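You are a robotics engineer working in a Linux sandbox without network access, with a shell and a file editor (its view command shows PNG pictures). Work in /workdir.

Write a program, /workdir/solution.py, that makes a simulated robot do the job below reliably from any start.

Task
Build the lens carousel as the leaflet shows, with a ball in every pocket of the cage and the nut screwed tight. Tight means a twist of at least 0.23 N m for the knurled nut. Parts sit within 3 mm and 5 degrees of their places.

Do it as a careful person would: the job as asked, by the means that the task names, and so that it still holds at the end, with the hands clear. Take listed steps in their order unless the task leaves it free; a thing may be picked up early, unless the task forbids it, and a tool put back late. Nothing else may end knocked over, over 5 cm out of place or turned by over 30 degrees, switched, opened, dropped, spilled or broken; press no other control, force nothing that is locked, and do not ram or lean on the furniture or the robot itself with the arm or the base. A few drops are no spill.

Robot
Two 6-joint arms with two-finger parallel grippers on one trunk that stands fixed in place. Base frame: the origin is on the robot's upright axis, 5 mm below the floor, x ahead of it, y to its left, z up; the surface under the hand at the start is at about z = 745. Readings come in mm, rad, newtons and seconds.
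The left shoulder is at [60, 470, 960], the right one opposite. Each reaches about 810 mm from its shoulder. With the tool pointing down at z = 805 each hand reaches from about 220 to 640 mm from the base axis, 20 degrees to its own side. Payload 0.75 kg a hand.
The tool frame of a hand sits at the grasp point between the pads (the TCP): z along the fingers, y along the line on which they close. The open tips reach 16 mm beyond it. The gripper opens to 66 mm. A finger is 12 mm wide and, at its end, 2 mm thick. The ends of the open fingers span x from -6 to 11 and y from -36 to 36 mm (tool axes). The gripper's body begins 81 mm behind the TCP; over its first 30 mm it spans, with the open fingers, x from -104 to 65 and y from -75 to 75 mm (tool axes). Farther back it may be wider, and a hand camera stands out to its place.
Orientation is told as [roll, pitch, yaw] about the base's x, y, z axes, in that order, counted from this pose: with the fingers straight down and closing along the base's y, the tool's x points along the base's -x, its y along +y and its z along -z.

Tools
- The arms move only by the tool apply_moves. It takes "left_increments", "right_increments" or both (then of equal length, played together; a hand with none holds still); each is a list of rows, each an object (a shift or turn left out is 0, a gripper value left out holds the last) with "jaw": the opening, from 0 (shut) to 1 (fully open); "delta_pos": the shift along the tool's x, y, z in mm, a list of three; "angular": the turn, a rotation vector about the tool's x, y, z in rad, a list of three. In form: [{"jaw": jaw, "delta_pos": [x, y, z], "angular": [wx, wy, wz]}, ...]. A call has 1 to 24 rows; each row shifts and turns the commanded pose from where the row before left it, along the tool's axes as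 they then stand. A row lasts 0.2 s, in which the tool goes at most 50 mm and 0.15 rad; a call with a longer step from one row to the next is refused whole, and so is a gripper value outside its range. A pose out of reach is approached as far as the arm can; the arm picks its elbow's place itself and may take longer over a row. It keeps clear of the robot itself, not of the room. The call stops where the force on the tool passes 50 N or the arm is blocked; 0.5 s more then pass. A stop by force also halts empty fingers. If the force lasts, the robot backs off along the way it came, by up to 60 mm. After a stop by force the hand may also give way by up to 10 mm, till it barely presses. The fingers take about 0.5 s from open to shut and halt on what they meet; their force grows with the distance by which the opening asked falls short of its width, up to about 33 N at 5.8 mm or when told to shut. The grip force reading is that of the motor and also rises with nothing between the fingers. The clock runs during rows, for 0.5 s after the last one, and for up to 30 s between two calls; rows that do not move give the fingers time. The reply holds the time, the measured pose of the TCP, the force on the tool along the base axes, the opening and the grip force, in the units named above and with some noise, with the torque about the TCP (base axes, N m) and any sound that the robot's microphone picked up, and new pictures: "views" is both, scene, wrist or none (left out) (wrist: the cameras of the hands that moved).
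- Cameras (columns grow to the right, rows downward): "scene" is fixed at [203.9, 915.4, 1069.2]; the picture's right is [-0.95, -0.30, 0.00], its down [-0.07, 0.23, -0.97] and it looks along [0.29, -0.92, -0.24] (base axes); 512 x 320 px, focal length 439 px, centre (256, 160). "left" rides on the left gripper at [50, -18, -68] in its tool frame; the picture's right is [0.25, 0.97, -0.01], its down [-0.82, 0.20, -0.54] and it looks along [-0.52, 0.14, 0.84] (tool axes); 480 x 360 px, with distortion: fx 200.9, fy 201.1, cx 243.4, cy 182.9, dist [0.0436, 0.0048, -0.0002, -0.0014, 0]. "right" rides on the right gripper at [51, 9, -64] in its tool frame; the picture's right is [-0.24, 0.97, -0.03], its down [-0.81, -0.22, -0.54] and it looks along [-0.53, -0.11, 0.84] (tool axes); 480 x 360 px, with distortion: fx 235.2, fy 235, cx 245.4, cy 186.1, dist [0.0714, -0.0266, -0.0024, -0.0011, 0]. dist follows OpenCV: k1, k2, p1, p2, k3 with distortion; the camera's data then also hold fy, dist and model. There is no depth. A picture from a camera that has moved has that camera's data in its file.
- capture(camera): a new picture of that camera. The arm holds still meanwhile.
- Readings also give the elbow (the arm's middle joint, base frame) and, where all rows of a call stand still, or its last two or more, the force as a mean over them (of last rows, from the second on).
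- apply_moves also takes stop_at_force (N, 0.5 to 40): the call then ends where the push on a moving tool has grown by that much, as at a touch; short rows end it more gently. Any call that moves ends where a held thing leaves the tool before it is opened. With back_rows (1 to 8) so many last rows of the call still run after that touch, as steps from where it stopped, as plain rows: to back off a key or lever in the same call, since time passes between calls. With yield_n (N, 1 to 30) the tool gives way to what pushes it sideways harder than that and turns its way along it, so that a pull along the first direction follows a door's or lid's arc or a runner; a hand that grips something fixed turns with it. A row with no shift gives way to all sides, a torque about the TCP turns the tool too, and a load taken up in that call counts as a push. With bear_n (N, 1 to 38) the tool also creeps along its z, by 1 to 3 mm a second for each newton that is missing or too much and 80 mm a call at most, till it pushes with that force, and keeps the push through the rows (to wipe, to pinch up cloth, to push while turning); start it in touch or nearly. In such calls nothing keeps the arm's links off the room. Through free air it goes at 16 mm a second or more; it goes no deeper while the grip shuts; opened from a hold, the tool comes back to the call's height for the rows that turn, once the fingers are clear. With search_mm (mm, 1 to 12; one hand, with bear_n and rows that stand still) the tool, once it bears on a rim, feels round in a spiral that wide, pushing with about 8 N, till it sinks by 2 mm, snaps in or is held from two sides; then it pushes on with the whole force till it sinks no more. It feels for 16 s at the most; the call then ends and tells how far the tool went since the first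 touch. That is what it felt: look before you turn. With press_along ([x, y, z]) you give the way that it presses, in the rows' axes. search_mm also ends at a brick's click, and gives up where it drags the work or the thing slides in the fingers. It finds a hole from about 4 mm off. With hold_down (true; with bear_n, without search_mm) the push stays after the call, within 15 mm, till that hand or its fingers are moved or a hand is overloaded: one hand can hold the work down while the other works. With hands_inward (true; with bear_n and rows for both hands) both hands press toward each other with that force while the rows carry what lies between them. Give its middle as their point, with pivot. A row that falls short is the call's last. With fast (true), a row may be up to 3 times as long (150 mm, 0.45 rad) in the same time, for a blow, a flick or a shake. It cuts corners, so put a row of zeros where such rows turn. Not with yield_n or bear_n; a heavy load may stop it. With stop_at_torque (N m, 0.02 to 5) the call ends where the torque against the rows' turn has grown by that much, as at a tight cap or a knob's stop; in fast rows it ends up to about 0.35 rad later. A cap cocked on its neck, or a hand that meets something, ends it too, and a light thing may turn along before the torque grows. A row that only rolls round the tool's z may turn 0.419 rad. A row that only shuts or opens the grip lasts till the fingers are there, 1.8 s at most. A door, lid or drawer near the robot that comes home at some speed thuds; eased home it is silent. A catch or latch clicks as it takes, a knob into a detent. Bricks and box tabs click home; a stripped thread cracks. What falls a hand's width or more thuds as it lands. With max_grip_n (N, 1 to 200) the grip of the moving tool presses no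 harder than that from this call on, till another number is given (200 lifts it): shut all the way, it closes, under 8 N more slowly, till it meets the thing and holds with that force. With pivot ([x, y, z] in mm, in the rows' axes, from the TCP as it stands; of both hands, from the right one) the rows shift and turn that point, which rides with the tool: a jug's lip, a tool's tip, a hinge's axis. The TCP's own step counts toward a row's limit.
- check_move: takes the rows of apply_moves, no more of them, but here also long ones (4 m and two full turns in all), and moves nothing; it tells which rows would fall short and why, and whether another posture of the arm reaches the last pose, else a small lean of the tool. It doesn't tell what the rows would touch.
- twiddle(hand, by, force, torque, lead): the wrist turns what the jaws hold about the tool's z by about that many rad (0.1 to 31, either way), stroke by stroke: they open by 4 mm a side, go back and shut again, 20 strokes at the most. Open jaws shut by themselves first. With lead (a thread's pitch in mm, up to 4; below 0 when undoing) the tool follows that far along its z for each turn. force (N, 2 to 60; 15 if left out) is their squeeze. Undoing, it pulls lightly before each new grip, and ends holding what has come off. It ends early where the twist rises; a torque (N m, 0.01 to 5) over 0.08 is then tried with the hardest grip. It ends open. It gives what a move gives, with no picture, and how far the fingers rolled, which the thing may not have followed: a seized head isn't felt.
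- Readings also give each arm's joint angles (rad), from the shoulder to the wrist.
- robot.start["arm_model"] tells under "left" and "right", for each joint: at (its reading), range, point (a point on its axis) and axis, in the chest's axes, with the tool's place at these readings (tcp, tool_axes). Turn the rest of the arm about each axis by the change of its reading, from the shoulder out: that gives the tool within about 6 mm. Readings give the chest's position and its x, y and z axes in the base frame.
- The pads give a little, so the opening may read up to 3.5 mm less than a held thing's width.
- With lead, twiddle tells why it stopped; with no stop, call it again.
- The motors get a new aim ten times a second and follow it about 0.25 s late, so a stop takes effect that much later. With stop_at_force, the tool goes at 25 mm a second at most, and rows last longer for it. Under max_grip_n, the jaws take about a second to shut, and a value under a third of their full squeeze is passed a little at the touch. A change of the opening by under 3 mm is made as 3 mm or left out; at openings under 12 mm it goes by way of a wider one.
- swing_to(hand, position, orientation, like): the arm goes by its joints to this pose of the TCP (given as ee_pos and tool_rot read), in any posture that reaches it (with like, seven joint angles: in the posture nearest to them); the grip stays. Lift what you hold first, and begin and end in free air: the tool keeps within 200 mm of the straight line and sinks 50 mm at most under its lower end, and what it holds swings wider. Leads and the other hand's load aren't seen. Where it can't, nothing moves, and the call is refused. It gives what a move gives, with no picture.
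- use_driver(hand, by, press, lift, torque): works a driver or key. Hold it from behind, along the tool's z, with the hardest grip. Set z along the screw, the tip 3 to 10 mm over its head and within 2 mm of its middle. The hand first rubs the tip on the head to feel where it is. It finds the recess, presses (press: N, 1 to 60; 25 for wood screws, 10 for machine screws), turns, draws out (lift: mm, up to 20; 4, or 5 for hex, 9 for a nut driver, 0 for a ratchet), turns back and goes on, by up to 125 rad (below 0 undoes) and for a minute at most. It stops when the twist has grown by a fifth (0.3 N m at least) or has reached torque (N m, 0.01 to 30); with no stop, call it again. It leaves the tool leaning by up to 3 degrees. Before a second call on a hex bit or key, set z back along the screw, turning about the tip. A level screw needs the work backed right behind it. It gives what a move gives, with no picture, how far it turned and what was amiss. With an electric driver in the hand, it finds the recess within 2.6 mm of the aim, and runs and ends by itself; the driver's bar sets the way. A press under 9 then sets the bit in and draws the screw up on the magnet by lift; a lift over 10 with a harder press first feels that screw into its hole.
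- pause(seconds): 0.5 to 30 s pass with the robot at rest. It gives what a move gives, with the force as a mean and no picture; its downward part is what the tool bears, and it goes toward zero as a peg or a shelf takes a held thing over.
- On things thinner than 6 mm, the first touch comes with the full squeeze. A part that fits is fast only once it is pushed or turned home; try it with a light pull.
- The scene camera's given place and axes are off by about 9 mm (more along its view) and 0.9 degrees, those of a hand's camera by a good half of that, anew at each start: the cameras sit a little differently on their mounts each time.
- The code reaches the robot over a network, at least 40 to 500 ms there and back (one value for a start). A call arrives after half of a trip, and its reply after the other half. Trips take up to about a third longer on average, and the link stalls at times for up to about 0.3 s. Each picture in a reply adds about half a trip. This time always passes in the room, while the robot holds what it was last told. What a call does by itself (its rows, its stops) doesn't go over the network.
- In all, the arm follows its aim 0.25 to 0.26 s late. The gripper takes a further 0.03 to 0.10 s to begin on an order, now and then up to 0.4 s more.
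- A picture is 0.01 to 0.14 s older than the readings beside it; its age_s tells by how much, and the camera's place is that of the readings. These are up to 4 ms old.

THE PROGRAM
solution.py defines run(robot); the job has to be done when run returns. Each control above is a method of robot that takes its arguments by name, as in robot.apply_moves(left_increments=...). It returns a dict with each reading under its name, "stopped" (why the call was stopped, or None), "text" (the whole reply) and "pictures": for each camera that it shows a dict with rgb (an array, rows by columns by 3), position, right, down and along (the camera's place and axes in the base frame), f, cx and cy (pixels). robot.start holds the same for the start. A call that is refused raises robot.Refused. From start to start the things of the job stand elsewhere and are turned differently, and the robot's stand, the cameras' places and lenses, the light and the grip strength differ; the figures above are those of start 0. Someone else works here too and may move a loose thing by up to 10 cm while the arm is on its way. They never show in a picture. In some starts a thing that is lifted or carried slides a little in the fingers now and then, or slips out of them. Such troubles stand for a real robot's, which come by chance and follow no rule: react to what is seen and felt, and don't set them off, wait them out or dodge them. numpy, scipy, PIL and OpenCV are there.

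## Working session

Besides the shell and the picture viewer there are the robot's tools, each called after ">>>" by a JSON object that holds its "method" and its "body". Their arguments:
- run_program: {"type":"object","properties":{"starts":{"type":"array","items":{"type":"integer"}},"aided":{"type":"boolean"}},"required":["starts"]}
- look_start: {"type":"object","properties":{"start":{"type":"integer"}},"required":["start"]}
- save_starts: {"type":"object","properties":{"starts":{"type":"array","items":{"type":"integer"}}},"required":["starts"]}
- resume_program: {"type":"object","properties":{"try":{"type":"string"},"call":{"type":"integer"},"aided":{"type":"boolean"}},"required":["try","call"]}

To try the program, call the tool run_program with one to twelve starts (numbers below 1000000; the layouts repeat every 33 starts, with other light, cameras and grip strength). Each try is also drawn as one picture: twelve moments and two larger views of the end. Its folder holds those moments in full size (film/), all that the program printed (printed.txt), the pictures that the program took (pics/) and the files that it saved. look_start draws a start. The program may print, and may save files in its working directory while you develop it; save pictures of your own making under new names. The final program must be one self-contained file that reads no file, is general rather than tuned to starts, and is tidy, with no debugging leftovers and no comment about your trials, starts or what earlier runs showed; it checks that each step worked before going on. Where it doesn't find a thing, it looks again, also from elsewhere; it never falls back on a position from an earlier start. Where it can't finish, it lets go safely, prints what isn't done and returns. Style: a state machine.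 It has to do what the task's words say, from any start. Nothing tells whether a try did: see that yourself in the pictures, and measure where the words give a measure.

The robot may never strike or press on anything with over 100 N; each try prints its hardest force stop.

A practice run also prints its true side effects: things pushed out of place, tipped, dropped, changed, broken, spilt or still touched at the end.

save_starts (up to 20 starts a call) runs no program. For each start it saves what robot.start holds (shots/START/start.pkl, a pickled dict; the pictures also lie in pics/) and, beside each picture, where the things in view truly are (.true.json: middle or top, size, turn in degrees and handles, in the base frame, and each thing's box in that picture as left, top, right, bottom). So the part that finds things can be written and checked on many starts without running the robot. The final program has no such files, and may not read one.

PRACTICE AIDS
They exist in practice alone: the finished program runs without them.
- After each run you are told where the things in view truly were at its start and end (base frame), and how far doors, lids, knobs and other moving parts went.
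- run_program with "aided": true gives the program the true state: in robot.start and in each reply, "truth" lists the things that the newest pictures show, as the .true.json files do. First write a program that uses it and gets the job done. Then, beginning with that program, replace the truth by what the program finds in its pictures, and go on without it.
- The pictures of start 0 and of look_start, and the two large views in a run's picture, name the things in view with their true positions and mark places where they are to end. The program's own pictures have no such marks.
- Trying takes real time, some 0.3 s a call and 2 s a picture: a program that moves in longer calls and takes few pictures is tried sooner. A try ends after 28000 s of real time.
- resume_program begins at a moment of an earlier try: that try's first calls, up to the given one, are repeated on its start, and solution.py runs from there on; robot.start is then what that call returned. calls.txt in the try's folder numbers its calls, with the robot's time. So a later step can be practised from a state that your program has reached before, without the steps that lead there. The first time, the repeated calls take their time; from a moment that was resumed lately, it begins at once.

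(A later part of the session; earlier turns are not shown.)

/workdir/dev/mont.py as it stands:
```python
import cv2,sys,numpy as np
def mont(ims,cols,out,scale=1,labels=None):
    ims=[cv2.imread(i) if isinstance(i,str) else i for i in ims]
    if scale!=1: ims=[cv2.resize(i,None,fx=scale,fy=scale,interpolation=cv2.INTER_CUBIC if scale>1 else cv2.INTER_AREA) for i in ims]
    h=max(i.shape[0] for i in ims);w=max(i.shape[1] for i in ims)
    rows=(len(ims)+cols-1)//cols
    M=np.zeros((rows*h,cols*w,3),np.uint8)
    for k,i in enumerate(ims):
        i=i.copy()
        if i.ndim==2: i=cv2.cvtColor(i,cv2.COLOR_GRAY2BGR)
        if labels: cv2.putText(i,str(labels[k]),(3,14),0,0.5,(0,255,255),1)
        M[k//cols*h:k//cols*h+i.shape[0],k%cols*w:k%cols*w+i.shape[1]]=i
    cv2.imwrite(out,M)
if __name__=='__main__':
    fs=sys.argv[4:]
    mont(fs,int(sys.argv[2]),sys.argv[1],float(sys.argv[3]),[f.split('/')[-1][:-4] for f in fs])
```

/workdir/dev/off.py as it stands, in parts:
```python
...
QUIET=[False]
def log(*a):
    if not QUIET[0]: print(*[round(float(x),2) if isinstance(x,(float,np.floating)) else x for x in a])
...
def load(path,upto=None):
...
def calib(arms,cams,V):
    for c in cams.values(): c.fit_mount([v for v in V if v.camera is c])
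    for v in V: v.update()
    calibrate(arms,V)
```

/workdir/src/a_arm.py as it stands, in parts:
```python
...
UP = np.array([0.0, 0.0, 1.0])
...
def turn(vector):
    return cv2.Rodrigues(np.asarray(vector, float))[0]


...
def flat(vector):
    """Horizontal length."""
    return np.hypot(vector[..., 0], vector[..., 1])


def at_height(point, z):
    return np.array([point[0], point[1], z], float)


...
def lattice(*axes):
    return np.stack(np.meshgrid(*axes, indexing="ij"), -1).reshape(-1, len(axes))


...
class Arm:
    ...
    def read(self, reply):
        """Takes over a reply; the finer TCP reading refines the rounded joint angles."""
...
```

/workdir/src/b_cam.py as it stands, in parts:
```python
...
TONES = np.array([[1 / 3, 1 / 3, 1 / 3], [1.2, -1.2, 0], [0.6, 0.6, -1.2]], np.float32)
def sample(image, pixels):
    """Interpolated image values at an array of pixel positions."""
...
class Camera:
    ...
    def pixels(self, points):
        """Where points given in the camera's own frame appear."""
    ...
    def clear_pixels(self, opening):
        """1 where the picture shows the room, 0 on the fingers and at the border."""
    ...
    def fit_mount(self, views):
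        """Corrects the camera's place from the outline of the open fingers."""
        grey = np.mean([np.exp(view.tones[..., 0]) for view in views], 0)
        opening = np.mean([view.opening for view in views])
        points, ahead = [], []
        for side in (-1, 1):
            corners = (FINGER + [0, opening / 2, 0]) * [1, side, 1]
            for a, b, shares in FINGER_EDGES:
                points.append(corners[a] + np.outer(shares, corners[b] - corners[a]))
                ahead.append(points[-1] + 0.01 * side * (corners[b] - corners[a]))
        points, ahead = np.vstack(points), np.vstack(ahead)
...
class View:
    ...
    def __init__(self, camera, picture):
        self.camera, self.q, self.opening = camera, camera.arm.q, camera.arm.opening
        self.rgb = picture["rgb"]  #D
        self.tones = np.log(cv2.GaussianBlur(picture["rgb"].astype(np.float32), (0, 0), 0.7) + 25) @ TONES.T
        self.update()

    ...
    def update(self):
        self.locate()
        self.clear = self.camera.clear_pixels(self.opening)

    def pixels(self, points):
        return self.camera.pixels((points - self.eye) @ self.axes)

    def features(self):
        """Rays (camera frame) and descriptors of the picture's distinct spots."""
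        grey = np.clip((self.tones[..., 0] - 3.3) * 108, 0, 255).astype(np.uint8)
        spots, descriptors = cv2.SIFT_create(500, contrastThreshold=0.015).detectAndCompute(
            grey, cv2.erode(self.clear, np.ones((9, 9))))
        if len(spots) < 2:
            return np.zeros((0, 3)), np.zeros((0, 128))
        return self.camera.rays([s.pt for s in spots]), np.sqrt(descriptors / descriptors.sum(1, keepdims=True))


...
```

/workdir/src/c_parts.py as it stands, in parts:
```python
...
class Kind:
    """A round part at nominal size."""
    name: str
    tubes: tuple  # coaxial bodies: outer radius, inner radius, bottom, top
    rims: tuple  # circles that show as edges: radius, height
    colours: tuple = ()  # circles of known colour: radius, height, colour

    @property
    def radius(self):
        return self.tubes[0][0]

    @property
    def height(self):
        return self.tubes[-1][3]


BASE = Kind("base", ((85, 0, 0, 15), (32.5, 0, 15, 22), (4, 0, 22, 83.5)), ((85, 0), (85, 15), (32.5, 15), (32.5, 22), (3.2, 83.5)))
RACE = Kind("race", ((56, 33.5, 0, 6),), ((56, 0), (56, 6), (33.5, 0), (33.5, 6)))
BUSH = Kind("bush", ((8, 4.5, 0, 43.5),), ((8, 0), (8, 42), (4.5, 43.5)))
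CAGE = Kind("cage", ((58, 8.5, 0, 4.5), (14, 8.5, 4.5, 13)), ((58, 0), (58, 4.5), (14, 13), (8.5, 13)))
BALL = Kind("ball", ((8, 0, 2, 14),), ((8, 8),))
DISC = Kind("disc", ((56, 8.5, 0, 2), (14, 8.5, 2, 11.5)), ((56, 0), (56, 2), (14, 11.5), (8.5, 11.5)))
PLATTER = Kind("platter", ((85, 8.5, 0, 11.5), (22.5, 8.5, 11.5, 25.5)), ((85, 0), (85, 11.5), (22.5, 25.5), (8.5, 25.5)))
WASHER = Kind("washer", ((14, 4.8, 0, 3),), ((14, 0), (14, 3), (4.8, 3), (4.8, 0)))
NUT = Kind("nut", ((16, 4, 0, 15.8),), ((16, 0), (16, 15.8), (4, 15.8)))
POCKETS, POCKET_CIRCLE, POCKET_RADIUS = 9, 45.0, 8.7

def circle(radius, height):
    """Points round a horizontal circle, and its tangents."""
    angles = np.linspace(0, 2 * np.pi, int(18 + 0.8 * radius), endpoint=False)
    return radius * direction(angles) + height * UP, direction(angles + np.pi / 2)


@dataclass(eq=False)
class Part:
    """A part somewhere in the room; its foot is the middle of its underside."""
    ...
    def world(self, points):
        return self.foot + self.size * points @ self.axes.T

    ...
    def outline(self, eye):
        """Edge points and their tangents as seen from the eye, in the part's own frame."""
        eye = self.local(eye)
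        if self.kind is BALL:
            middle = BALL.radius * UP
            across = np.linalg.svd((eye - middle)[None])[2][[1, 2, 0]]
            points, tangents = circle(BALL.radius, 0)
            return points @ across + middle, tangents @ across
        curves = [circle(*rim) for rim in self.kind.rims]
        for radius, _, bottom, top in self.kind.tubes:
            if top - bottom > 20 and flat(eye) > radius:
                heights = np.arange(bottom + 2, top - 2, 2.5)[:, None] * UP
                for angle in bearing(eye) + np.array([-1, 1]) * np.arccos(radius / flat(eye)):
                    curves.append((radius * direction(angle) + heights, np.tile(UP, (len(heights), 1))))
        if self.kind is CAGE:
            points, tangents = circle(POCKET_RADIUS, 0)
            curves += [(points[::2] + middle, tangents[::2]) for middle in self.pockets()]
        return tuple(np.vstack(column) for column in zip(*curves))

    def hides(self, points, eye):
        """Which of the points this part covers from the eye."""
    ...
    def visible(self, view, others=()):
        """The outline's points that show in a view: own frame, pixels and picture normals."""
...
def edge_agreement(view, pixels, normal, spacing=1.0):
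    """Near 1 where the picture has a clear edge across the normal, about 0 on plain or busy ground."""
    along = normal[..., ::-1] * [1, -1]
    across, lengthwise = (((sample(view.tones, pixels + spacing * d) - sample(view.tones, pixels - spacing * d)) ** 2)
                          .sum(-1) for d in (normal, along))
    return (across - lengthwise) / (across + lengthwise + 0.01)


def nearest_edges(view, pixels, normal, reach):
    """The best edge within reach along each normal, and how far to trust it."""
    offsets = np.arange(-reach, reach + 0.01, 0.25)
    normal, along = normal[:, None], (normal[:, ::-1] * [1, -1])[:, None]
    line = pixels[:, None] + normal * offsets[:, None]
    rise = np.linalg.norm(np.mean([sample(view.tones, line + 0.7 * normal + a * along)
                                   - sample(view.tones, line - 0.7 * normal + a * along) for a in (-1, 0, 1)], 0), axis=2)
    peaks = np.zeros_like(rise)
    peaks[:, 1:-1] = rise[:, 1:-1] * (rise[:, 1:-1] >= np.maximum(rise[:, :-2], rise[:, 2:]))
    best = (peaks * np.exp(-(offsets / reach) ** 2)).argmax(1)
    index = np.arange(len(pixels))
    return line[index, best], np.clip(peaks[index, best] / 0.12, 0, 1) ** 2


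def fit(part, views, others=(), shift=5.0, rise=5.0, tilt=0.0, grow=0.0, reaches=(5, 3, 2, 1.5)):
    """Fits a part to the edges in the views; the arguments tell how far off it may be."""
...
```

View /workdir/tmp/m.png

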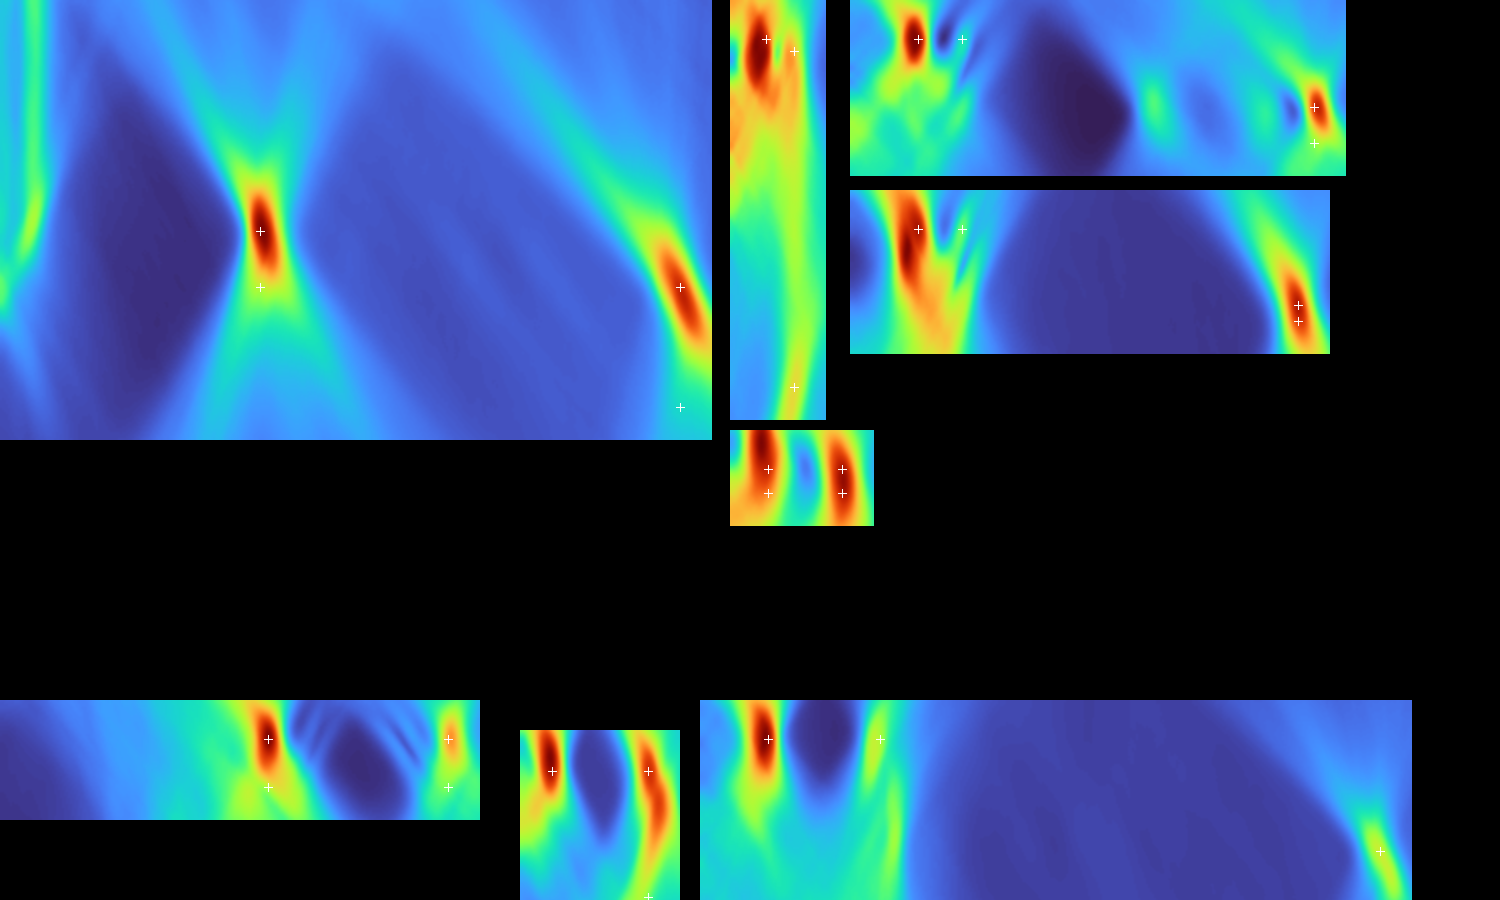

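```bash
cd /workdir && python - <<'E'
s=open('src/c_parts.py').read()
s=s.replace('''    rise = np.linalg.norm(np.mean([sample(view.tones, line + 0.7 * normal + a * along)
                                   - sample(view.tones, line - 0.7 * normal + a * along) for a in (-1, 0, 1)], 0), axis=2)
''','''    before, after = (np.mean([sample(view.colour, line + side * normal + a * along) for a in (-1, 0, 1)], 0)
                     for side in (-0.7, 0.7))
    rise = np.linalg.norm((after - before) / before.mean(1, keepdims=True) @ TONES.T, axis=2)
''')
s=s.replace("(((sample(view.tones, pixels + spacing * d) - sample(view.tones, pixels - spacing * d)) ** 2)\n                          .sum(-1) for d","(((view.tones(pixels + spacing * d) - view.tones(pixels - spacing * d)) ** 2).sum(-1)\n                          for d")
open('src/c_parts.py','w').write(s)
s=open('src/b_cam.py').read()
s=s.replace('''        self.tones = np.log(cv2.GaussianBlur(picture["rgb"].astype(np.float32), (0, 0), 0.7) + 25) @ TONES.T
''','''        self.colour = cv2.GaussianBlur(picture["rgb"].astype(np.float32), (0, 0), 0.7) + 25
''').replace("np.exp(view.tones[..., 0]) for","view.colour.mean(2) for").replace("(self.tones[..., 0] - 3.3)","(np.log(self.colour).mean(2) - 3.3)")
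s=s.replace('''    def features(self):''','''    def tones(self, pixels):
        return np.log(sample(self.colour, pixels)) @ TONES.T

    def features(self):''')
open('src/b_cam.py','w').write(s)
E
cat > tmp/col.py <<'E'
exec(open('/workdir/dev/off.py').read())
QUIET[0]=True;K={k.name:k for k in(BASE,RACE,BUSH,CAGE,DISC,PLATTER,WASHER,NUT,BALL)};A={};np.set_printoptions(precision=2)
C=dict(base=[(60,15),(22,22),(97,0)],race=[(38,6),(24,6)],bush=[(8.2,22),(6,43.5)],cage=[(27,4.5)],disc=[(35,2)],platter=[(55,11.5),(15,25.5),(97,0)],washer=[(9.5,3),(25,-7)],nut=[(10,15.8)],ball=[(3.5,15),(7,12)])
for s in range(33,45):
    arms,cams,V,T=load(f'015_start{s}');calib(arms,cams,V);sc=T['base'][0][5]/170
    b=fit(Part(BASE,T['base'][0][:3],sc),V,reaches=(10,8,5,3,2));off=b.foot-T['base'][0][:3];out=[]
    for v in V: v.mid=np.median(np.log(v.colour[v.clear>0]).mean(1))
    for n,k in K.items():
      for t in T.get(n,[]):
        p=fit(Part(k,t[:3]+off,sc,turn([0,0,np.radians(t[4])])),V,reaches=(8,5,3,2,1.5))
        if n=='ball': out.append(f'{p.foot[2]-t[2]-off[2]:.1f}/{p.score:.2f}')
        for c in C[n]:
            P=p.world(circle(*c)[0]);R=[]
            for v in V:
                u=v.pixels(P);ok=(sample(v.clear,u)>0)&~p.hides(P,v.eye);d=v.eye-p.foot
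                if ok.sum()>4 and flat(d)<d[2]: R.append(np.median(v.tones(u[ok]),0)-[v.mid,0,0])
            A.setdefault((n,c),[]).extend(R)
    print(s,*out)
for k,a in A.items(): print(k,len(a),*np.percentile(a,[1,10,50,90,99],axis=0).T)
E
python tmp/col.py
```

```text
33 -2.2/0.61 -1.9/0.23 -0.7/0.59 -2.3/0.56 -1.7/0.46 -1.1/0.31 -1.1/0.40 -1.1/0.27 1.4/0.43
34 -3.0/0.41 -1.8/0.46 -2.4/0.27 -3.1/0.24 -1.7/0.43 2.4/0.20 -2.0/0.45 -2.0/0.38 2.0/0.25
35 0.0/0.18 0.2/0.44 -2.5/0.16 -4.1/0.24 -1.3/0.22 0.9/0.34 -1.5/0.37 0.6/0.21 -0.8/0.21
36 3.6/0.04 -1.5/0.34 -0.9/0.29 2.2/0.33 1.5/0.31 -3.8/0.41 -0.4/0.25 -2.2/0.52 0.3/0.27
37 -1.0/0.45 -0.6/0.17 0.7/0.24 -1.3/0.32 -2.8/0.54 0.3/0.41 1.7/0.19 -2.5/0.34 0.5/0.29
38 -3.1/0.38 2.0/0.20 0.8/0.44 -1.5/0.39 -4.2/0.37 -0.8/0.36 -0.3/0.17 -1.6/0.43 1.2/0.41
39 1.1/0.17 -2.3/0.19 1.3/0.07 -1.0/0.21 0.4/0.18 0.5/0.07 -2.3/0.28 -1.0/0.25 -1.1/0.45
40 -1.0/0.52 -1.9/0.29 1.8/0.29 -1.1/0.46 0.2/0.50 1.9/0.45 -0.9/0.47 0.0/0.38 -0.7/0.28
41 -0.3/0.39 2.5/0.30 0.4/0.15 2.7/0.31 2.7/0.31 3.1/0.24 1.7/0.17 -1.0/0.44 4.0/0.41
42 0.7/0.24 -3.3/0.52 -2.9/0.54 -1.4/0.50 -1.1/0.26 -1.8/0.55 -1.0/0.51 0.2/0.36 -3.1/0.45
43 -5.5/0.44 1.1/0.35 1.0/0.49 -1.5/0.56 -2.4/0.50 -2.3/0.36 -1.4/0.51 -0.4/0.50 -0.1/0.54
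44 -3.3/0.34 -3.5/0.43 0.7/0.35 -2.7/0.19 -1.1/0.47 -0.8/0.35 0.3/0.45 -2.8/0.33 -0.7/0.29
('base', (60, 15)) 104 [-0.75 -0.49 -0.19  0.28  0.64] [0.13 0.25 0.51 0.67 0.75] [0.12 0.25 0.6  0.84 1.28]
('base', (22, 22)) 88 [-0.45 -0.23  0.24  0.72  1.06] [-0.09 -0.05  0.03  0.12  0.16] [-0.12 -0.03  0.06  0.13  0.17]
('base', (97, 0)) 112 [-0.4  -0.22 -0.05  0.17  0.36] [-0.23 -0.18 -0.09 -0.01  0.01] [-0.15  0.01  0.12  0.24  0.31]
('race', (38, 6)) 76 [-0.55 -0.32  0.02  0.52  0.93] [-0.11 -0.06  0.03  0.1   0.13] [-0.18 -0.01  0.07  0.14  0.18]
('race', (24, 6)) 74 [-0.53 -0.34 -0.14  0.08  0.25] [0.06 0.09 0.21 0.27 0.32] [0.29 0.34 0.47 0.56 0.73]
('bush', (8.2, 22)) 46 [-0.69 -0.62 -0.38 -0.14  0.15] [0.03 0.12 0.33 0.52 0.63] [0.27 0.38 0.61 0.85 0.98]
('bush', (6, 43.5)) 47 [-0.94 -0.56 -0.27  0.51  0.93] [0.07 0.2  0.32 0.45 0.55] [0.26 0.42 0.6  0.79 1.07]
('cage', (27, 4.5)) 59 [0.23 0.33 0.52 0.75 0.82] [-0.09 -0.07  0.06  0.11  0.15] [-0.12  0.04  0.11  0.21  0.24]
('disc', (35, 2)) 76 [-1.14 -0.95 -0.3   0.22  0.67] [-0.13 -0.07  0.02  0.07  0.13] [-0.2  -0.04  0.03  0.13  0.17]
('platter', (55, 11.5)) 89 [-0.48 -0.3  -0.03  0.38  0.6 ] [0.   0.1  0.37 0.56 0.64] [0.   0.16 0.5  0.81 0.95]
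('platter', (15, 25.5)) 77 [-0.46 -0.26  0.03  0.38  0.61] [-0.    0.1   0.38  0.59  0.66] [0.   0.13 0.53 0.91 1.06]
('platter', (97, 0)) 92 [-0.14 -0.02  0.12  0.35  0.5 ] [-0.05  0.03  0.17  0.25  0.31] [0.18 0.27 0.37 0.54 0.58]
('washer', (9.5, 3)) 63 [-0.91 -0.83 -0.31  0.33  0.89] [-0.    0.18  0.3   0.39  0.43] [0.31 0.81 1.18 1.71 1.97]
('washer', (25, -7)) 67 [-0.16 -0.04  0.16  0.48  0.71] [0.03 0.05 0.18 0.25 0.29] [0.26 0.3  0.44 0.53 0.63]
('nut', (10, 15.8)) 42 [-1.05 -0.95 -0.78 -0.38  0.  ] [-0.08 -0.07  0.04  0.09  0.1 ] [-0.14 -0.12  0.07  0.16  0.19]
('ball', (3.5, 15)) 503 [-0.59 -0.36 -0.11  0.15  0.45] [-0.08 -0.02  0.07  0.14  0.2 ] [-0.01  0.02  0.12  0.26  0.4 ]Traceback (most recent call last):
  File "/workdir/tmp/col.py", line 19, in <module>
    for k,a in A.items(): print(k,len(a),*np.percentile(a,[1,10,50,90,99],axis=0).T)
                                          ~~~~~~~~~~~~~^^^^^^^^^^^^^^^^^^^^^^^^^^
    return _quantile_unchecked(
        a, q, axis, out, overwrite_input, method, keepdims, weights)
    return _ureduce(a,
                    func=_quantile_ureduce_func,
    ...<5 lines>...
                    overwrite_input=overwrite_input,
                    method=method)
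    r = func(a, **kwargs)
    result = _quantile(arr,
                       quantiles=q,
    ...<2 lines>...
                       out=out,
                       weights=wgt)
    slices_having_nans = np.isnan(arr[-1, ...])
                                  ~~~^^^^^^^^^
IndexError: index -1 is out of bounds for axis 0 with size 0
```

```bash
cd /workdir && python - <<'E'
s=open('src/c_parts.py').read()
i=s.index('BASE = Kind');j=s.index('POCKETS, POCKET_CIRCLE')
s=s[:i]+'''# Lowest and highest brightness (against the picture's median), redness and yellowness.
WOOD = ((-1.2, 0.25, 0.25), (1.2, 1.0, 1.5))
STEEL = ((-1.5, -0.13, -0.2), (1.5, 0.15, 0.22))
WHITE = ((0.0, -0.12, -0.15), (2.0, 0.17, 0.27))
BLACK = ((-2.5, -0.12, -0.17), (-0.35, 0.13, 0.2))
BRASS = ((-1.2, 0.0, 0.85), (1.4, 0.5, 2.5))
BRONZE = ((-1.2, 0.28, 0.4), (1.2, 0.8, 1.2))

BASE = Kind("base", ((85, 0, 0, 15), (32.5, 0, 15, 22), (4, 0, 22, 83.5)),
            ((85, 0), (85, 15), (32.5, 15), (32.5, 22), (3.2, 83.5)), ((60, 15, WOOD), (22, 22, STEEL)))
RACE = Kind("race", ((56, 33.5, 0, 6),),
            ((56, 0), (56, 6), (33.5, 0), (33.5, 6)), ((38, 6, STEEL), (52, 6, STEEL)))
BUSH = Kind("bush", ((8, 4.5, 0, 43.5),),
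            ((8, 0), (8, 42), (4.5, 43.5)), ((8, 22, BRONZE), (6.2, 43.5, BRONZE)))
CAGE = Kind("cage", ((58, 8.5, 0, 4.5), (14, 8.5, 4.5, 13)),
            ((58, 0), (58, 4.5), (14, 13), (8.5, 13)), ((27, 4.5, WHITE),))
BALL = Kind("ball", ((8, 0, 2, 14),),
            ((8, 8), (5.7, 12)), ((3.5, 14, STEEL),))
DISC = Kind("disc", ((56, 8.5, 0, 2), (14, 8.5, 2, 11.5)),
            ((56, 0), (56, 2), (14, 11.5), (8.5, 11.5)), ((24, 2, STEEL), (45, 2, STEEL)))
PLATTER = Kind("platter", ((85, 8.5, 0, 11.5), (22.5, 8.5, 11.5, 25.5)),
               ((85, 0), (85, 11.5), (22.5, 25.5), (8.5, 25.5)), ((55, 11.5, WOOD), (15, 25.5, WOOD)))
WASHER = Kind("washer", ((14, 4.8, 0, 3),),
              ((14, 0), (14, 3), (4.8, 3), (4.8, 0)), ((9.5, 3, BRASS),))
NUT = Kind("nut", ((16, 4, 0, 15.8),),
           ((16, 0), (16, 15.8), (4, 15.8)), ((10, 15.8, BLACK),))
'''+s[j:]
s=s.replace('''            middle = BALL.radius * UP
            across = np.linalg.svd((eye - middle)[None])[2][[1, 2, 0]]
            points, tangents = circle(BALL.radius, 0)
            return points @ across + middle, tangents @ across
''','''            return ball_outline(eye)
''')
s=s.replace('''@dataclass(eq=False)
class Part:''','''def ball_outline(eye):
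    """A polished ball's silhouette and the horizon that it mirrors."""
    middle = BALL.radius * UP
    sight = (eye - middle) / np.linalg.norm(eye - middle)
    across = np.linalg.svd(sight[None])[2][[1, 2, 0]]
    points, tangents = circle(BALL.radius, 0)
    horizon = sight + points / BALL.radius - 0.08 * UP
    horizon *= BALL.radius / np.linalg.norm(horizon, axis=1, keepdims=True)
    onward = np.roll(horizon, -1, 0) - np.roll(horizon, 1, 0)
    return np.vstack([points @ across, horizon]) + middle, np.vstack([tangents @ across, onward])


def likeness(tones, colour):
    """1 for tones within the colour's range, falling to 0 outside it."""
    outside = (tones - np.clip(tones, *colour)) / [0.3, 0.1, 0.15]
    return np.exp(-(outside ** 2).sum(-1))


@dataclass(eq=False)
class Part:''')
s+='''

def colour_match(part, views, others=()):
    """How well the part's least fitting face has its colour, in the better half of the views."""
    matches = []
    for radius, height, colour in part.kind.colours:
        points, values = part.world(circle(radius, height)[0]), []
        for view in views:
            pixels = view.pixels(points)
            shown = sample(view.clear, pixels) > 0
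            for other in (*others, part):
                shown &= ~other.hides(points, view.eye)
            if shown.sum() > 3:
                values.append(likeness(view.tones(pixels[shown]), colour).mean())
        matches.append(np.mean(sorted(values)[len(values) // 2:]) if values else 0.0)
    return min(matches)


def turned_to_pockets(cage, views):
    """The cage turned about its axis so that its pockets lie on those in the views."""
    def agreement(trial):
        return sum(edge_agreement(view, *trial.visible(view)[1:], spacing=2.0).sum() for view in views)

    steps = np.linspace(0, 2 * np.pi / POCKETS, 20, endpoint=False)
    return max((replace(cage, axes=cage.axes @ turn(angle * UP)) for angle in steps), key=agreement)


class TopView:
    """Several views blended on horizontal planes; what lies in a plane shows sharply in it."""

    def __init__(self, views, low, high, cell):
        self.views, self.low, self.cell = views, np.array(low[:2], float), cell
        self.coarse = np.ceil((np.array(high[:2]) - self.low) / (8 * cell)).astype(int)
        self.planes = {}

    def place(self, index, z):
        return at_height(self.low + self.cell * np.array(index), z)

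    def pixels(self, points):
        return ((points[..., :2] - self.low) / self.cell)[..., ::-1]

    def plane(self, z):
        """Tones, edge directions (as doubled angles) and coverage at about this height."""
        z = 4 * round(z / 4)
        if z not in self.planes:
            grid = lattice(*(start + self.cell * (8 * np.arange(n) + 3.5) for start, n in zip(self.low, self.coarse)),
                           [z]).reshape(*self.coarse, 3)
            total, cover = 1e-9, 1e-9
            for view in self.views:
                sight = view.eye - grid
                steep = (sight[..., 2] / np.linalg.norm(sight, axis=2)) ** 8 * (200 / sight[..., 2]) ** 2
                maps = cv2.resize(np.dstack([view.pixels(grid), steep]).astype(np.float32), None, fx=8, fy=8)
                soft = np.clip(2 * cv2.blur(view.clear.astype(np.float32), (31, 31), borderType=cv2.BORDER_CONSTANT) - 1, 0, 1)
                values = sample(np.dstack([view.colour / view.level, soft * view.clear]), maps[..., :2])
                weight = values[..., 3:] * maps[..., 2:]
                total, cover = total + weight * values[..., :3], cover + weight
            tones = np.log(total / cover) @ TONES.T
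            seen = cv2.erode((cover[..., 0] > 0.003).astype(np.uint8), np.ones((3, 3)))
            gx, gy = (cv2.Sobel(tones, -1, *order, scale=0.25) for order in ((0, 1), (1, 0)))
            xx, yy, xy = (gx * gx).sum(2), (gy * gy).sum(2), (gx * gy).sum(2)
            self.planes[z] = tones, np.array([xx - yy, 2 * xy]) * (seen / (xx + yy + 0.005)), seen
        return self.planes[z]

    def ring(self, radius):
        """A ring's weights, and the directions that edges along it have."""
        steps = self.cell * np.arange(-int(radius / self.cell) - 2, int(radius / self.cell) + 3)
        offsets = steps[:, None] + 1j * steps
        weights = np.exp(-((abs(offsets) - radius) / self.cell) ** 2)
        doubled = 2 * np.angle(offsets)
        return weights / weights.sum(), np.array([np.cos(doubled), np.sin(doubled)])

    def response(self, kind, z, size):
        """How much each spot looks like the part, standing at height z."""
        tops = [rim for rim in kind.rims if kind is BALL or rim[1] not in [tube[2] for tube in kind.tubes]]
        shape = 0
        for radius, height in tops[:3]:
            weights, directions = self.ring(radius * size)
            for channel, along in zip(self.plane(z + height * size)[1], directions):
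                shape = shape + cv2.filter2D(channel, -1, weights * along) / len(tops[:3])
        radius, height, colour = kind.colours[-1]
        tones, _, seen = self.plane(z + height * size)
        return shape * (0.2 + cv2.filter2D(likeness(tones, colour) * seen, -1, self.ring(radius * size)[0]))

    def candidates(self, kind, levels, sizes, count):
        """The likeliest places for a part, the best first."""
        options = lattice(levels, sizes)
        responses = np.array([self.response(kind, *option) for option in options], np.float32)
        best = responses.max(0)
        window = np.ones((2 * int(min(kind.radius, 30) / self.cell) + 1,) * 2)
        peaks = np.argwhere((best == cv2.dilate(best, window)) & (best > 0.08))
        parts = []
        for i, j in sorted(peaks, key=lambda peak: -best[tuple(peak)])[:count]:
            z, size = options[responses[:, i, j].argmax()]
            parts.append(Part(kind, self.place((i, j), z), size, score=best[i, j]))
        return parts
'''
open('src/c_parts.py','w').write(s)
s=open('src/b_cam.py').read()
s=s.replace('''(0, 0), 0.7) + 25
''','''(0, 0), 0.7) + 25
''').replace('''        self.clear = self.camera.clear_pixels(self.opening)
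''','''        self.clear = self.camera.clear_pixels(self.opening)
        self.level = np.median(self.colour[self.clear > 0].mean(1))
''').replace("np.log(sample(self.colour, pixels)) @","np.log(sample(self.colour, pixels) / self.level) @")
open('src/b_cam.py','w').write(s)
E
cat > tmp/det.py <<'E'
exec(open('/workdir/dev/off.py').read())
QUIET[0]=True
for s in sys.argv[2:]:
    arms,cams,V,T=load(f'{sys.argv[1]}_start{s}',22);calib(arms,cams,V);sc=T['base'][0][5]/170;t0=time.time()
    top=TopView(V,[180,-540],[780,680],1.6)
    def ver(c,**k):
        if c.kind is CAGE: c=turned_to_pockets(c,V)
        p=fit(c,V,tilt=.1*(c.kind.radius>50 and c.kind is not BASE),**k);p.r=c.score;p.c=colour_match(p,V);return p
    B=[ver(c,grow=.03) for c in top.candidates(BASE,np.arange(720,765,8),np.arange(.92,1.09,.02),3)]
    b=max(B,key=lambda p:p.score*p.c);off=b.foot-T['base'][0][:3];known=[b]
    def show(P): return ' '.join(('*' if any(flat(p.foot-off-t[:3])<10 for t in T.get(p.kind.name,[])) else '')+f'{p.r*100:.0f}/{p.score*100:.0f}/{p.c*100:.0f}' for p in P)
    out=[f'{s} size {b.size/sc:.3f} dz {off[2]:.1f} t {time.time()-t0:.0f}',show(B)]
    for k in (PLATTER,CAGE,RACE,DISC,NUT,WASHER,BUSH,BALL):
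        C=[c for c in top.candidates(k,b.foot[2]+np.array([0,9,16])*b.size,[b.size],60) if all(flat(c.foot-o.foot)>o.kind.radius*o.size for o in known)][:13 if k is BALL else 2 if k.radius>50 else 3]
        P=[ver(c) for c in C];out.append(k.name[:2]+' '+show(P))
        if P: known.append(max(P,key=lambda p:p.score*p.c))
    print(' | '.join(out),f't {time.time()-t0:.0f}',flush=True)
E
export OMP_NUM_THREADS=1; python tmp/det.py 015 33 34 35 36 37 38 > tmp/1.txt & python tmp/det.py 015 39 40 41 42 43 44 > tmp/2.txt; wait; cat tmp/1.txt tmp/2.txt
```

```text
33 size 1.059 dz 15.8 t 8 | 109/6/6 108/4/2 *100/5/13 | pl 68/32/100 53/19/59 | ca 61/49/100 57/14/80 | ra 86/65/100 39/17/73 | di 56/21/15 53/26/70 | nu 101/60/100 43/23/100 40/25/100 | wa 116/80/100 22/12/42 11/17/2 | bu 60/10/88 57/4/92 45/58/50 | ba 78/37/99 75/63/100 73/21/100 71/72/79 71/73/73 66/24/81 58/37/100 58/36/100 56/41/98 49/14/99 46/22/100 45/27/100 45/27/100 t 12
34 size 0.856 dz 2.0 t 8 | 102/3/61 *89/11/50 88/-2/34 | pl 85/30/100 50/13/22 | ca 85/19/100 66/13/85 | ra 54/44/93 41/27/100 | di 93/39/100 56/17/35 | nu 50/11/71 44/12/100 36/11/81 | wa 26/18/59 19/13/77 16/15/74 | bu 87/65/100 70/9/88 48/4/100 | ba 82/61/100 79/53/100 73/55/100 72/60/100 72/52/100 65/53/100 61/47/100 59/14/100 58/41/100 55/13/97 55/9/88 54/17/100 43/13/99 t 11
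35 size 0.932 dz 10.0 t 8 | 91/7/73 *90/52/100 88/3/66 | pl *96/43/97 59/8/79 | ca *81/57/100 58/15/83 | ra *77/57/100 51/20/100 | di *83/49/100 62/20/11 | nu *108/84/100 49/15/76 37/15/91 | wa *103/78/100 29/12/31 12/46/2 | bu *91/75/100 61/9/98 54/13/94 | ba *75/60/100 *71/53/100 *69/37/96 *68/55/100 *64/40/87 *59/12/99 *53/42/100 51/19/100 51/7/100 47/14/100 *47/21/100 45/16/100 44/5/100 t 12
36 size 0.920 dz 3.8 t 8 | 98/8/14 97/7/28 *90/43/100 | pl *92/40/100 63/8/24 | ca *86/55/100 73/5/96 | ra *75/57/92 40/28/100 | di *89/55/100 73/7/100 | nu *109/83/100 38/9/66 35/8/47 | wa *112/77/100 49/11/74 35/11/75 | bu *107/77/61 89/10/97 68/20/81 | ba 77/19/100 *73/45/98 *62/43/96 *61/46/95 *60/40/95 *59/48/96 *53/48/94 *53/36/87 *51/32/95 41/23/100 40/14/100 39/22/100 36/54/52 t 12
37 size 1.092 dz 20.6 t 8 | *97/4/82 96/2/20 80/0/14 | pl 63/31/100 60/11/52 | ca 57/18/100 53/16/51 | ra 52/32/82 37/17/76 | di 49/28/42 47/20/12 | nu 67/34/100 38/16/99 36/11/92 | wa 85/73/100 11/8/10 11/18/0 | bu 89/10/99 73/22/100 70/5/37 | ba 53/18/99 52/10/99 51/11/100 47/9/88 46/22/98 45/3/100 43/66/39 43/1/97 43/11/99 *43/9/94 43/20/94 43/14/100 42/16/99 t 12
38 size 1.046 dz 8.9 t 8 | 103/2/18 101/3/13 *99/4/20 | pl 87/52/100 47/12/21 | ca 82/15/93 69/10/85 | ra 93/63/100 41/18/65 | di 75/52/100 62/24/74 | nu 43/2/51 41/15/39 34/6/39 | wa 12/7/0 11/44/0 11/40/0 | bu 53/9/88 53/-1/92 48/3/100 | ba 93/71/96 89/69/95 71/27/100 68/55/100 68/12/100 67/54/100 67/47/100 66/51/100 65/48/100 61/71/76 61/11/100 55/36/99 55/11/100 t 12
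39 size 1.116 dz 19.1 t 8 | 111/-1/17 *111/5/4 109/0/32 | pl 63/22/92 53/15/48 | ca 52/6/70 51/12/59 | ra 48/18/75 47/30/87 | di 56/21/18 50/32/98 | nu 59/19/85 42/7/78 32/15/100 | wa 91/73/100 11/22/0 11/23/0 | bu 65/35/92 53/-5/4 44/8/80 | ba 80/60/80 75/7/100 70/11/100 59/23/100 50/23/100 46/30/99 45/23/99 45/2/100 44/10/93 42/26/100 41/8/100 41/12/100 39/8/97 t 12
40 size 1.034 dz 14.9 t 8 | 113/3/29 *106/2/61 102/2/33 | pl 70/51/98 59/8/23 | ca 61/4/93 52/13/60 | ra 106/73/100 45/18/74 | di 75/57/100 58/8/95 | nu 30/6/100 24/4/61 23/9/100 | wa 109/71/100 35/11/69 30/16/84 | bu 88/9/73 56/10/79 53/5/75 | ba 74/39/92 73/42/93 69/33/90 65/46/95 64/35/75 60/17/89 60/5/100 59/43/90 53/-5/98 51/7/100 50/7/100 44/72/39 44/40/97 t 11
41 size 0.922 dz -16.8 t 8 | *107/2/31 99/-1/38 98/-1/18 | pl 76/22/100 63/6/70 | ca 87/5/100 77/16/93 | ra 65/45/81 30/17/61 | di 87/10/100 81/23/100 | nu 44/19/100 44/23/55 30/5/22 | wa 85/41/97 12/18/0 12/22/0 | bu 61/-5/76 60/-4/97 59/26/4 | ba 106/75/100 80/15/99 79/34/87 76/41/100 65/35/100 64/36/99 56/31/74 47/2/74 45/36/51 44/3/100 40/8/100 40/8/100 40/4/100 t 12
42 size 1.015 dz 4.1 t 8 | 101/8/2 *101/10/5 92/4/0 | pl 82/66/89 52/16/20 | ca 96/12/100 73/6/90 | ra 107/72/100 44/40/97 | di 80/66/98 63/21/37 | nu 107/81/100 54/4/81 44/16/100 | wa 13/16/70 11/16/0 11/41/0 | bu 43/3/97 40/-5/91 40/1/100 | ba 74/63/100 72/35/100 71/62/100 69/55/100 67/58/100 64/25/100 64/28/100 62/15/100 62/54/100 60/58/79 58/40/77 55/50/100 55/71/99 t 12
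43 size 1.027 dz 27.7 t 8 | 110/2/16 *103/9/20 101/4/9 | pl 56/6/15 55/21/34 | ca 64/10/100 61/10/89 | ra 80/49/100 43/17/67 | di 59/21/8 48/3/60 | nu 60/19/71 44/9/67 36/5/100 | wa 82/19/53 12/22/0 11/14/0 | bu 58/5/57 56/-0/47 40/-1/10 | ba 91/9/100 86/14/99 81/70/97 76/9/98 74/28/90 69/18/100 65/12/89 64/7/98 63/19/100 62/8/97 60/22/100 54/16/100 54/10/100 t 12
44 size 0.995 dz 5.2 t 8 | 98/9/31 95/4/66 *92/76/100 | pl *91/72/98 58/7/84 | ca 84/36/100 *82/80/100 | ra *101/74/100 54/48/100 | di *87/76/100 45/4/99 | nu *98/71/100 40/24/95 36/10/94 | wa *100/64/99 11/42/6 11/5/38 | bu *67/65/88 65/-3/95 46/6/60 | ba *57/54/89 *53/42/96 *53/51/100 *53/23/100 *51/50/96 *50/56/89 *49/44/96 46/3/100 46/13/99 45/14/100 45/9/100 44/10/99 44/19/97 t 12
```

```bash
cd /workdir && python - <<'E'
s=open('src/c_parts.py').read()
for a,b in [("((85, 0), (85, 15), (32.5, 15), (32.5, 22), (3.2, 83.5))","((85, 15), (32.7, 22), (85, 0), (32.7, 15), (3.2, 83.5))"),("(32.5, 0, 15, 22)","(32.7, 0, 15, 22)"),
("((56, 0), (56, 6), (33.5, 0), (33.5, 6))","((56, 6), (33.5, 6), (56, 0), (33.5, 0))"),("((8, 0), (8, 42), (4.5, 43.5))","((8, 42), (4.5, 43.5), (8, 0))"),
("((58, 0), (58, 4.5), (14, 13), (8.5, 13))","((58, 4.5), (8.5, 13), (58, 0), (14, 13))"),("((56, 0), (56, 2), (14, 11.5), (8.5, 11.5))","((56, 2), (8.5, 11.5), (56, 0), (14, 11.5))"),
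("((85, 0), (85, 11.5), (22.5, 25.5), (8.5, 25.5))","((85, 11.5), (8.5, 25.5), (85, 0), (22, 25.5))"),("((14, 0), (14, 3), (4.8, 3), (4.8, 0))","((14, 3), (4.8, 3), (14, 0), (4.8, 0))"),("((16, 0), (16, 15.8), (4, 15.8))","((16, 15.8), (4, 15.8), (16, 0))"),
("        tops = [rim for rim in kind.rims if kind is BALL or rim[1] not in [tube[2] for tube in kind.tubes]]\n",""),("in tops[:3]:","in kind.rims[:2]:"),("/ len(tops[:3])","/ 2"),
("# circles that show as edges: radius, height","# circles that show as edges: radius, height; the first two are the plainest")]:
    assert a in s,a;s=s.replace(a,b)
open('src/c_parts.py','w').write(s)
E
export OMP_NUM_THREADS=1; python tmp/det.py 015 33 34 35 36 37 38 > tmp/1.txt & python tmp/det.py 015 39 40 41 42 43 44 > tmp/2.txt; wait; cat tmp/1.txt tmp/2.txt
```

```text
33 size 0.991 dz -0.6 t 7 | *114/79/100 36/12/15 30/9/1 | pl *102/76/100 50/15/21 | ca *107/83/100 53/41/72 | ra *107/80/100 56/48/100 | di *109/76/100 36/17/40 | nu *109/87/100 45/28/100 33/10/84 | wa *117/81/100 24/12/54 11/47/1 | bu *82/78/87 57/6/99 40/15/44 | ba *77/66/100 *76/57/100 *74/63/100 *73/60/100 *63/21/100 58/40/100 57/31/86 *51/53/100 45/-4/47 44/24/100 *43/27/100 43/32/100 41/23/100 t 11
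34 size 0.993 dz -2.5 t 7 | *112/79/100 38/9/32 34/15/38 | pl *98/72/98 48/12/18 | ca *108/86/100 49/12/85 | ra *109/78/100 66/52/100 | di *111/78/100 36/15/45 | nu 98/76/100 42/10/100 37/9/72 | wa *111/76/100 20/12/52 15/11/35 | bu *90/76/98 71/2/99 70/11/68 | ba *76/49/100 *70/49/100 *69/59/100 *69/51/100 *69/57/100 *64/46/100 *63/51/100 61/24/100 *57/48/100 55/12/97 46/15/100 46/11/100 41/10/100 t 11
35 size 0.993 dz 2.4 t 7 | *112/79/100 40/9/33 37/13/58 | pl *102/73/97 54/10/30 | ca *109/88/100 67/41/98 | ra *108/81/100 58/50/100 | di *109/79/100 38/16/47 | nu *111/85/100 36/13/92 35/8/63 | wa *105/79/100 27/12/23 11/42/7 | bu *90/75/100 64/7/97 49/1/100 | ba *70/54/100 *69/54/100 *68/46/100 *68/59/100 *67/55/100 *60/43/100 51/17/100 51/11/100 *45/28/100 43/18/100 *41/13/100 40/8/99 40/5/100 t 11
36 size 0.992 dz 0.2 t 7 | *112/76/100 36/12/31 31/11/1 | pl *101/78/100 58/15/23 | ca *113/86/100 68/39/83 | ra *108/79/100 57/48/100 | di *105/79/100 43/8/100 | nu *108/86/100 35/7/68 33/10/57 | wa *113/73/100 40/17/73 36/16/82 | bu *104/80/58 82/4/94 75/17/82 | ba 73/23/100 *66/51/97 *63/39/95 *59/48/95 *58/49/97 *55/50/95 *55/48/93 *52/42/97 *46/41/95 46/16/99 43/19/100 38/3/100 38/11/100 t 12
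37 size 0.996 dz 1.3 t 7 | *113/84/100 35/10/76 28/11/42 | pl *97/74/97 56/13/55 | ca *111/89/100 49/14/85 | ra *109/79/100 54/45/100 | di *101/74/100 33/12/45 | nu *102/87/100 40/14/96 36/5/95 | wa *97/78/100 12/46/1 12/7/10 | bu *100/74/100 93/15/83 67/7/96 | ba *58/54/100 *55/46/97 *53/47/100 53/17/99 53/14/100 52/19/99 *52/47/98 *49/49/96 *45/48/98 43/9/100 43/6/100 41/13/89 *40/21/100 t 11
38 size 0.993 dz -2.8 t 7 | *113/82/100 41/7/43 36/17/25 | pl *105/77/100 54/14/22 | ca *112/86/100 57/19/95 | ra *106/77/100 53/47/100 | di *106/74/100 46/11/99 | nu *112/87/100 46/6/65 37/17/37 | wa *101/67/100 12/46/0 11/44/0 | bu 70/17/11 55/3/83 51/4/100 | ba *77/58/100 *73/58/100 *71/59/100 *68/57/100 *66/50/100 64/17/100 *61/57/100 *60/48/100 54/24/100 50/12/100 *50/40/100 48/52/51 48/6/100 t 11
39 size 0.992 dz 0.1 t 7 | *111/79/100 37/16/56 35/15/33 | pl *99/70/84 51/13/23 | ca *112/86/100 105/38/99 | ra *107/77/100 54/44/100 | di *108/74/100 44/7/100 | nu 100/74/100 52/16/95 42/5/76 | wa *102/70/100 11/8/34 11/40/0 | bu *89/67/94 54/-3/73 40/3/54 | ba *66/62/100 66/25/100 *63/61/100 62/17/100 *62/54/100 *62/61/100 *61/56/100 *61/59/100 59/48/78 *58/57/100 53/9/100 52/18/100 52/6/100 t 11
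40 size 0.993 dz -0.8 t 7 | *116/83/100 34/11/5 33/18/62 | pl *105/73/98 50/8/25 | ca *112/82/100 55/43/43 | ra *110/83/100 58/55/100 | di *112/82/100 51/12/96 | nu 106/81/100 36/13/63 34/7/57 | wa *110/71/100 40/11/71 23/43/36 | bu 87/18/72 *82/80/98 68/-5/73 | ba *75/64/100 *74/62/100 *74/54/100 *72/37/99 *70/59/100 69/15/100 *65/63/97 59/-5/100 58/13/100 *58/49/100 54/7/94 46/-6/100 *39/34/100 t 11
41 size 0.999 dz 0.3 t 7 | *114/80/100 31/13/66 31/18/74 | pl *99/74/100 49/14/32 | ca *111/84/100 84/37/80 | ra *103/77/100 52/50/100 | di *106/76/100 57/7/98 | nu *95/78/100 51/20/62 42/5/51 | wa *100/64/100 11/41/0 11/23/0 | bu 78/12/80 72/5/100 50/1/100 | ba 93/16/99 89/19/100 *84/56/100 *81/37/84 *79/59/100 76/5/100 *75/47/100 *75/56/100 *74/52/100 64/31/51 *55/25/100 *49/37/100 43/2/100 t 11
42 size 0.987 dz -0.6 t 7 | *114/76/100 49/9/1 41/16/1 | pl *93/72/90 49/16/19 | ca *109/83/100 61/16/98 | ra *108/74/100 45/44/98 | di *96/68/98 37/3/75 | nu *108/84/100 55/6/85 44/17/100 | wa *113/67/100 16/5/49 11/44/0 | bu *88/72/72 49/6/99 39/0/100 | ba 74/33/100 *73/64/100 *69/62/100 *69/54/100 *67/41/100 63/53/80 63/17/100 61/29/100 *61/33/100 58/31/87 *57/11/99 *56/42/100 *54/19/100 t 11
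43 size 0.982 dz -1.9 t 7 | *112/78/100 36/8/13 35/14/24 | pl *100/70/94 52/14/20 | ca *112/85/100 69/40/96 | ra *107/72/100 59/50/100 | di *111/77/100 47/18/58 | nu *111/87/100 46/10/74 36/12/99 | wa *113/76/100 13/11/16 11/44/0 | bu *106/83/90 58/6/98 47/0/100 | ba *79/63/100 *78/64/100 *73/67/99 *73/61/100 *72/64/100 *72/65/100 *70/61/100 *70/58/100 52/12/100 46/7/93 *44/43/100 44/32/89 44/25/100 t 11
44 size 0.997 dz 4.5 t 7 | *109/76/100 35/15/68 35/14/42 | pl *100/73/98 40/12/36 | ca *109/80/100 103/42/100 | ra *102/74/100 54/48/100 | di *109/76/100 27/8/100 | nu *98/71/100 40/24/95 38/9/93 | wa *100/64/99 11/4/38 11/41/7 | bu *67/66/87 60/0/95 47/17/86 | ba *57/54/89 *53/41/95 *53/27/100 *52/48/99 *51/50/96 *50/56/89 *49/43/96 46/12/98 46/5/100 45/14/100 45/9/100 44/9/100 44/10/99 t 11
```

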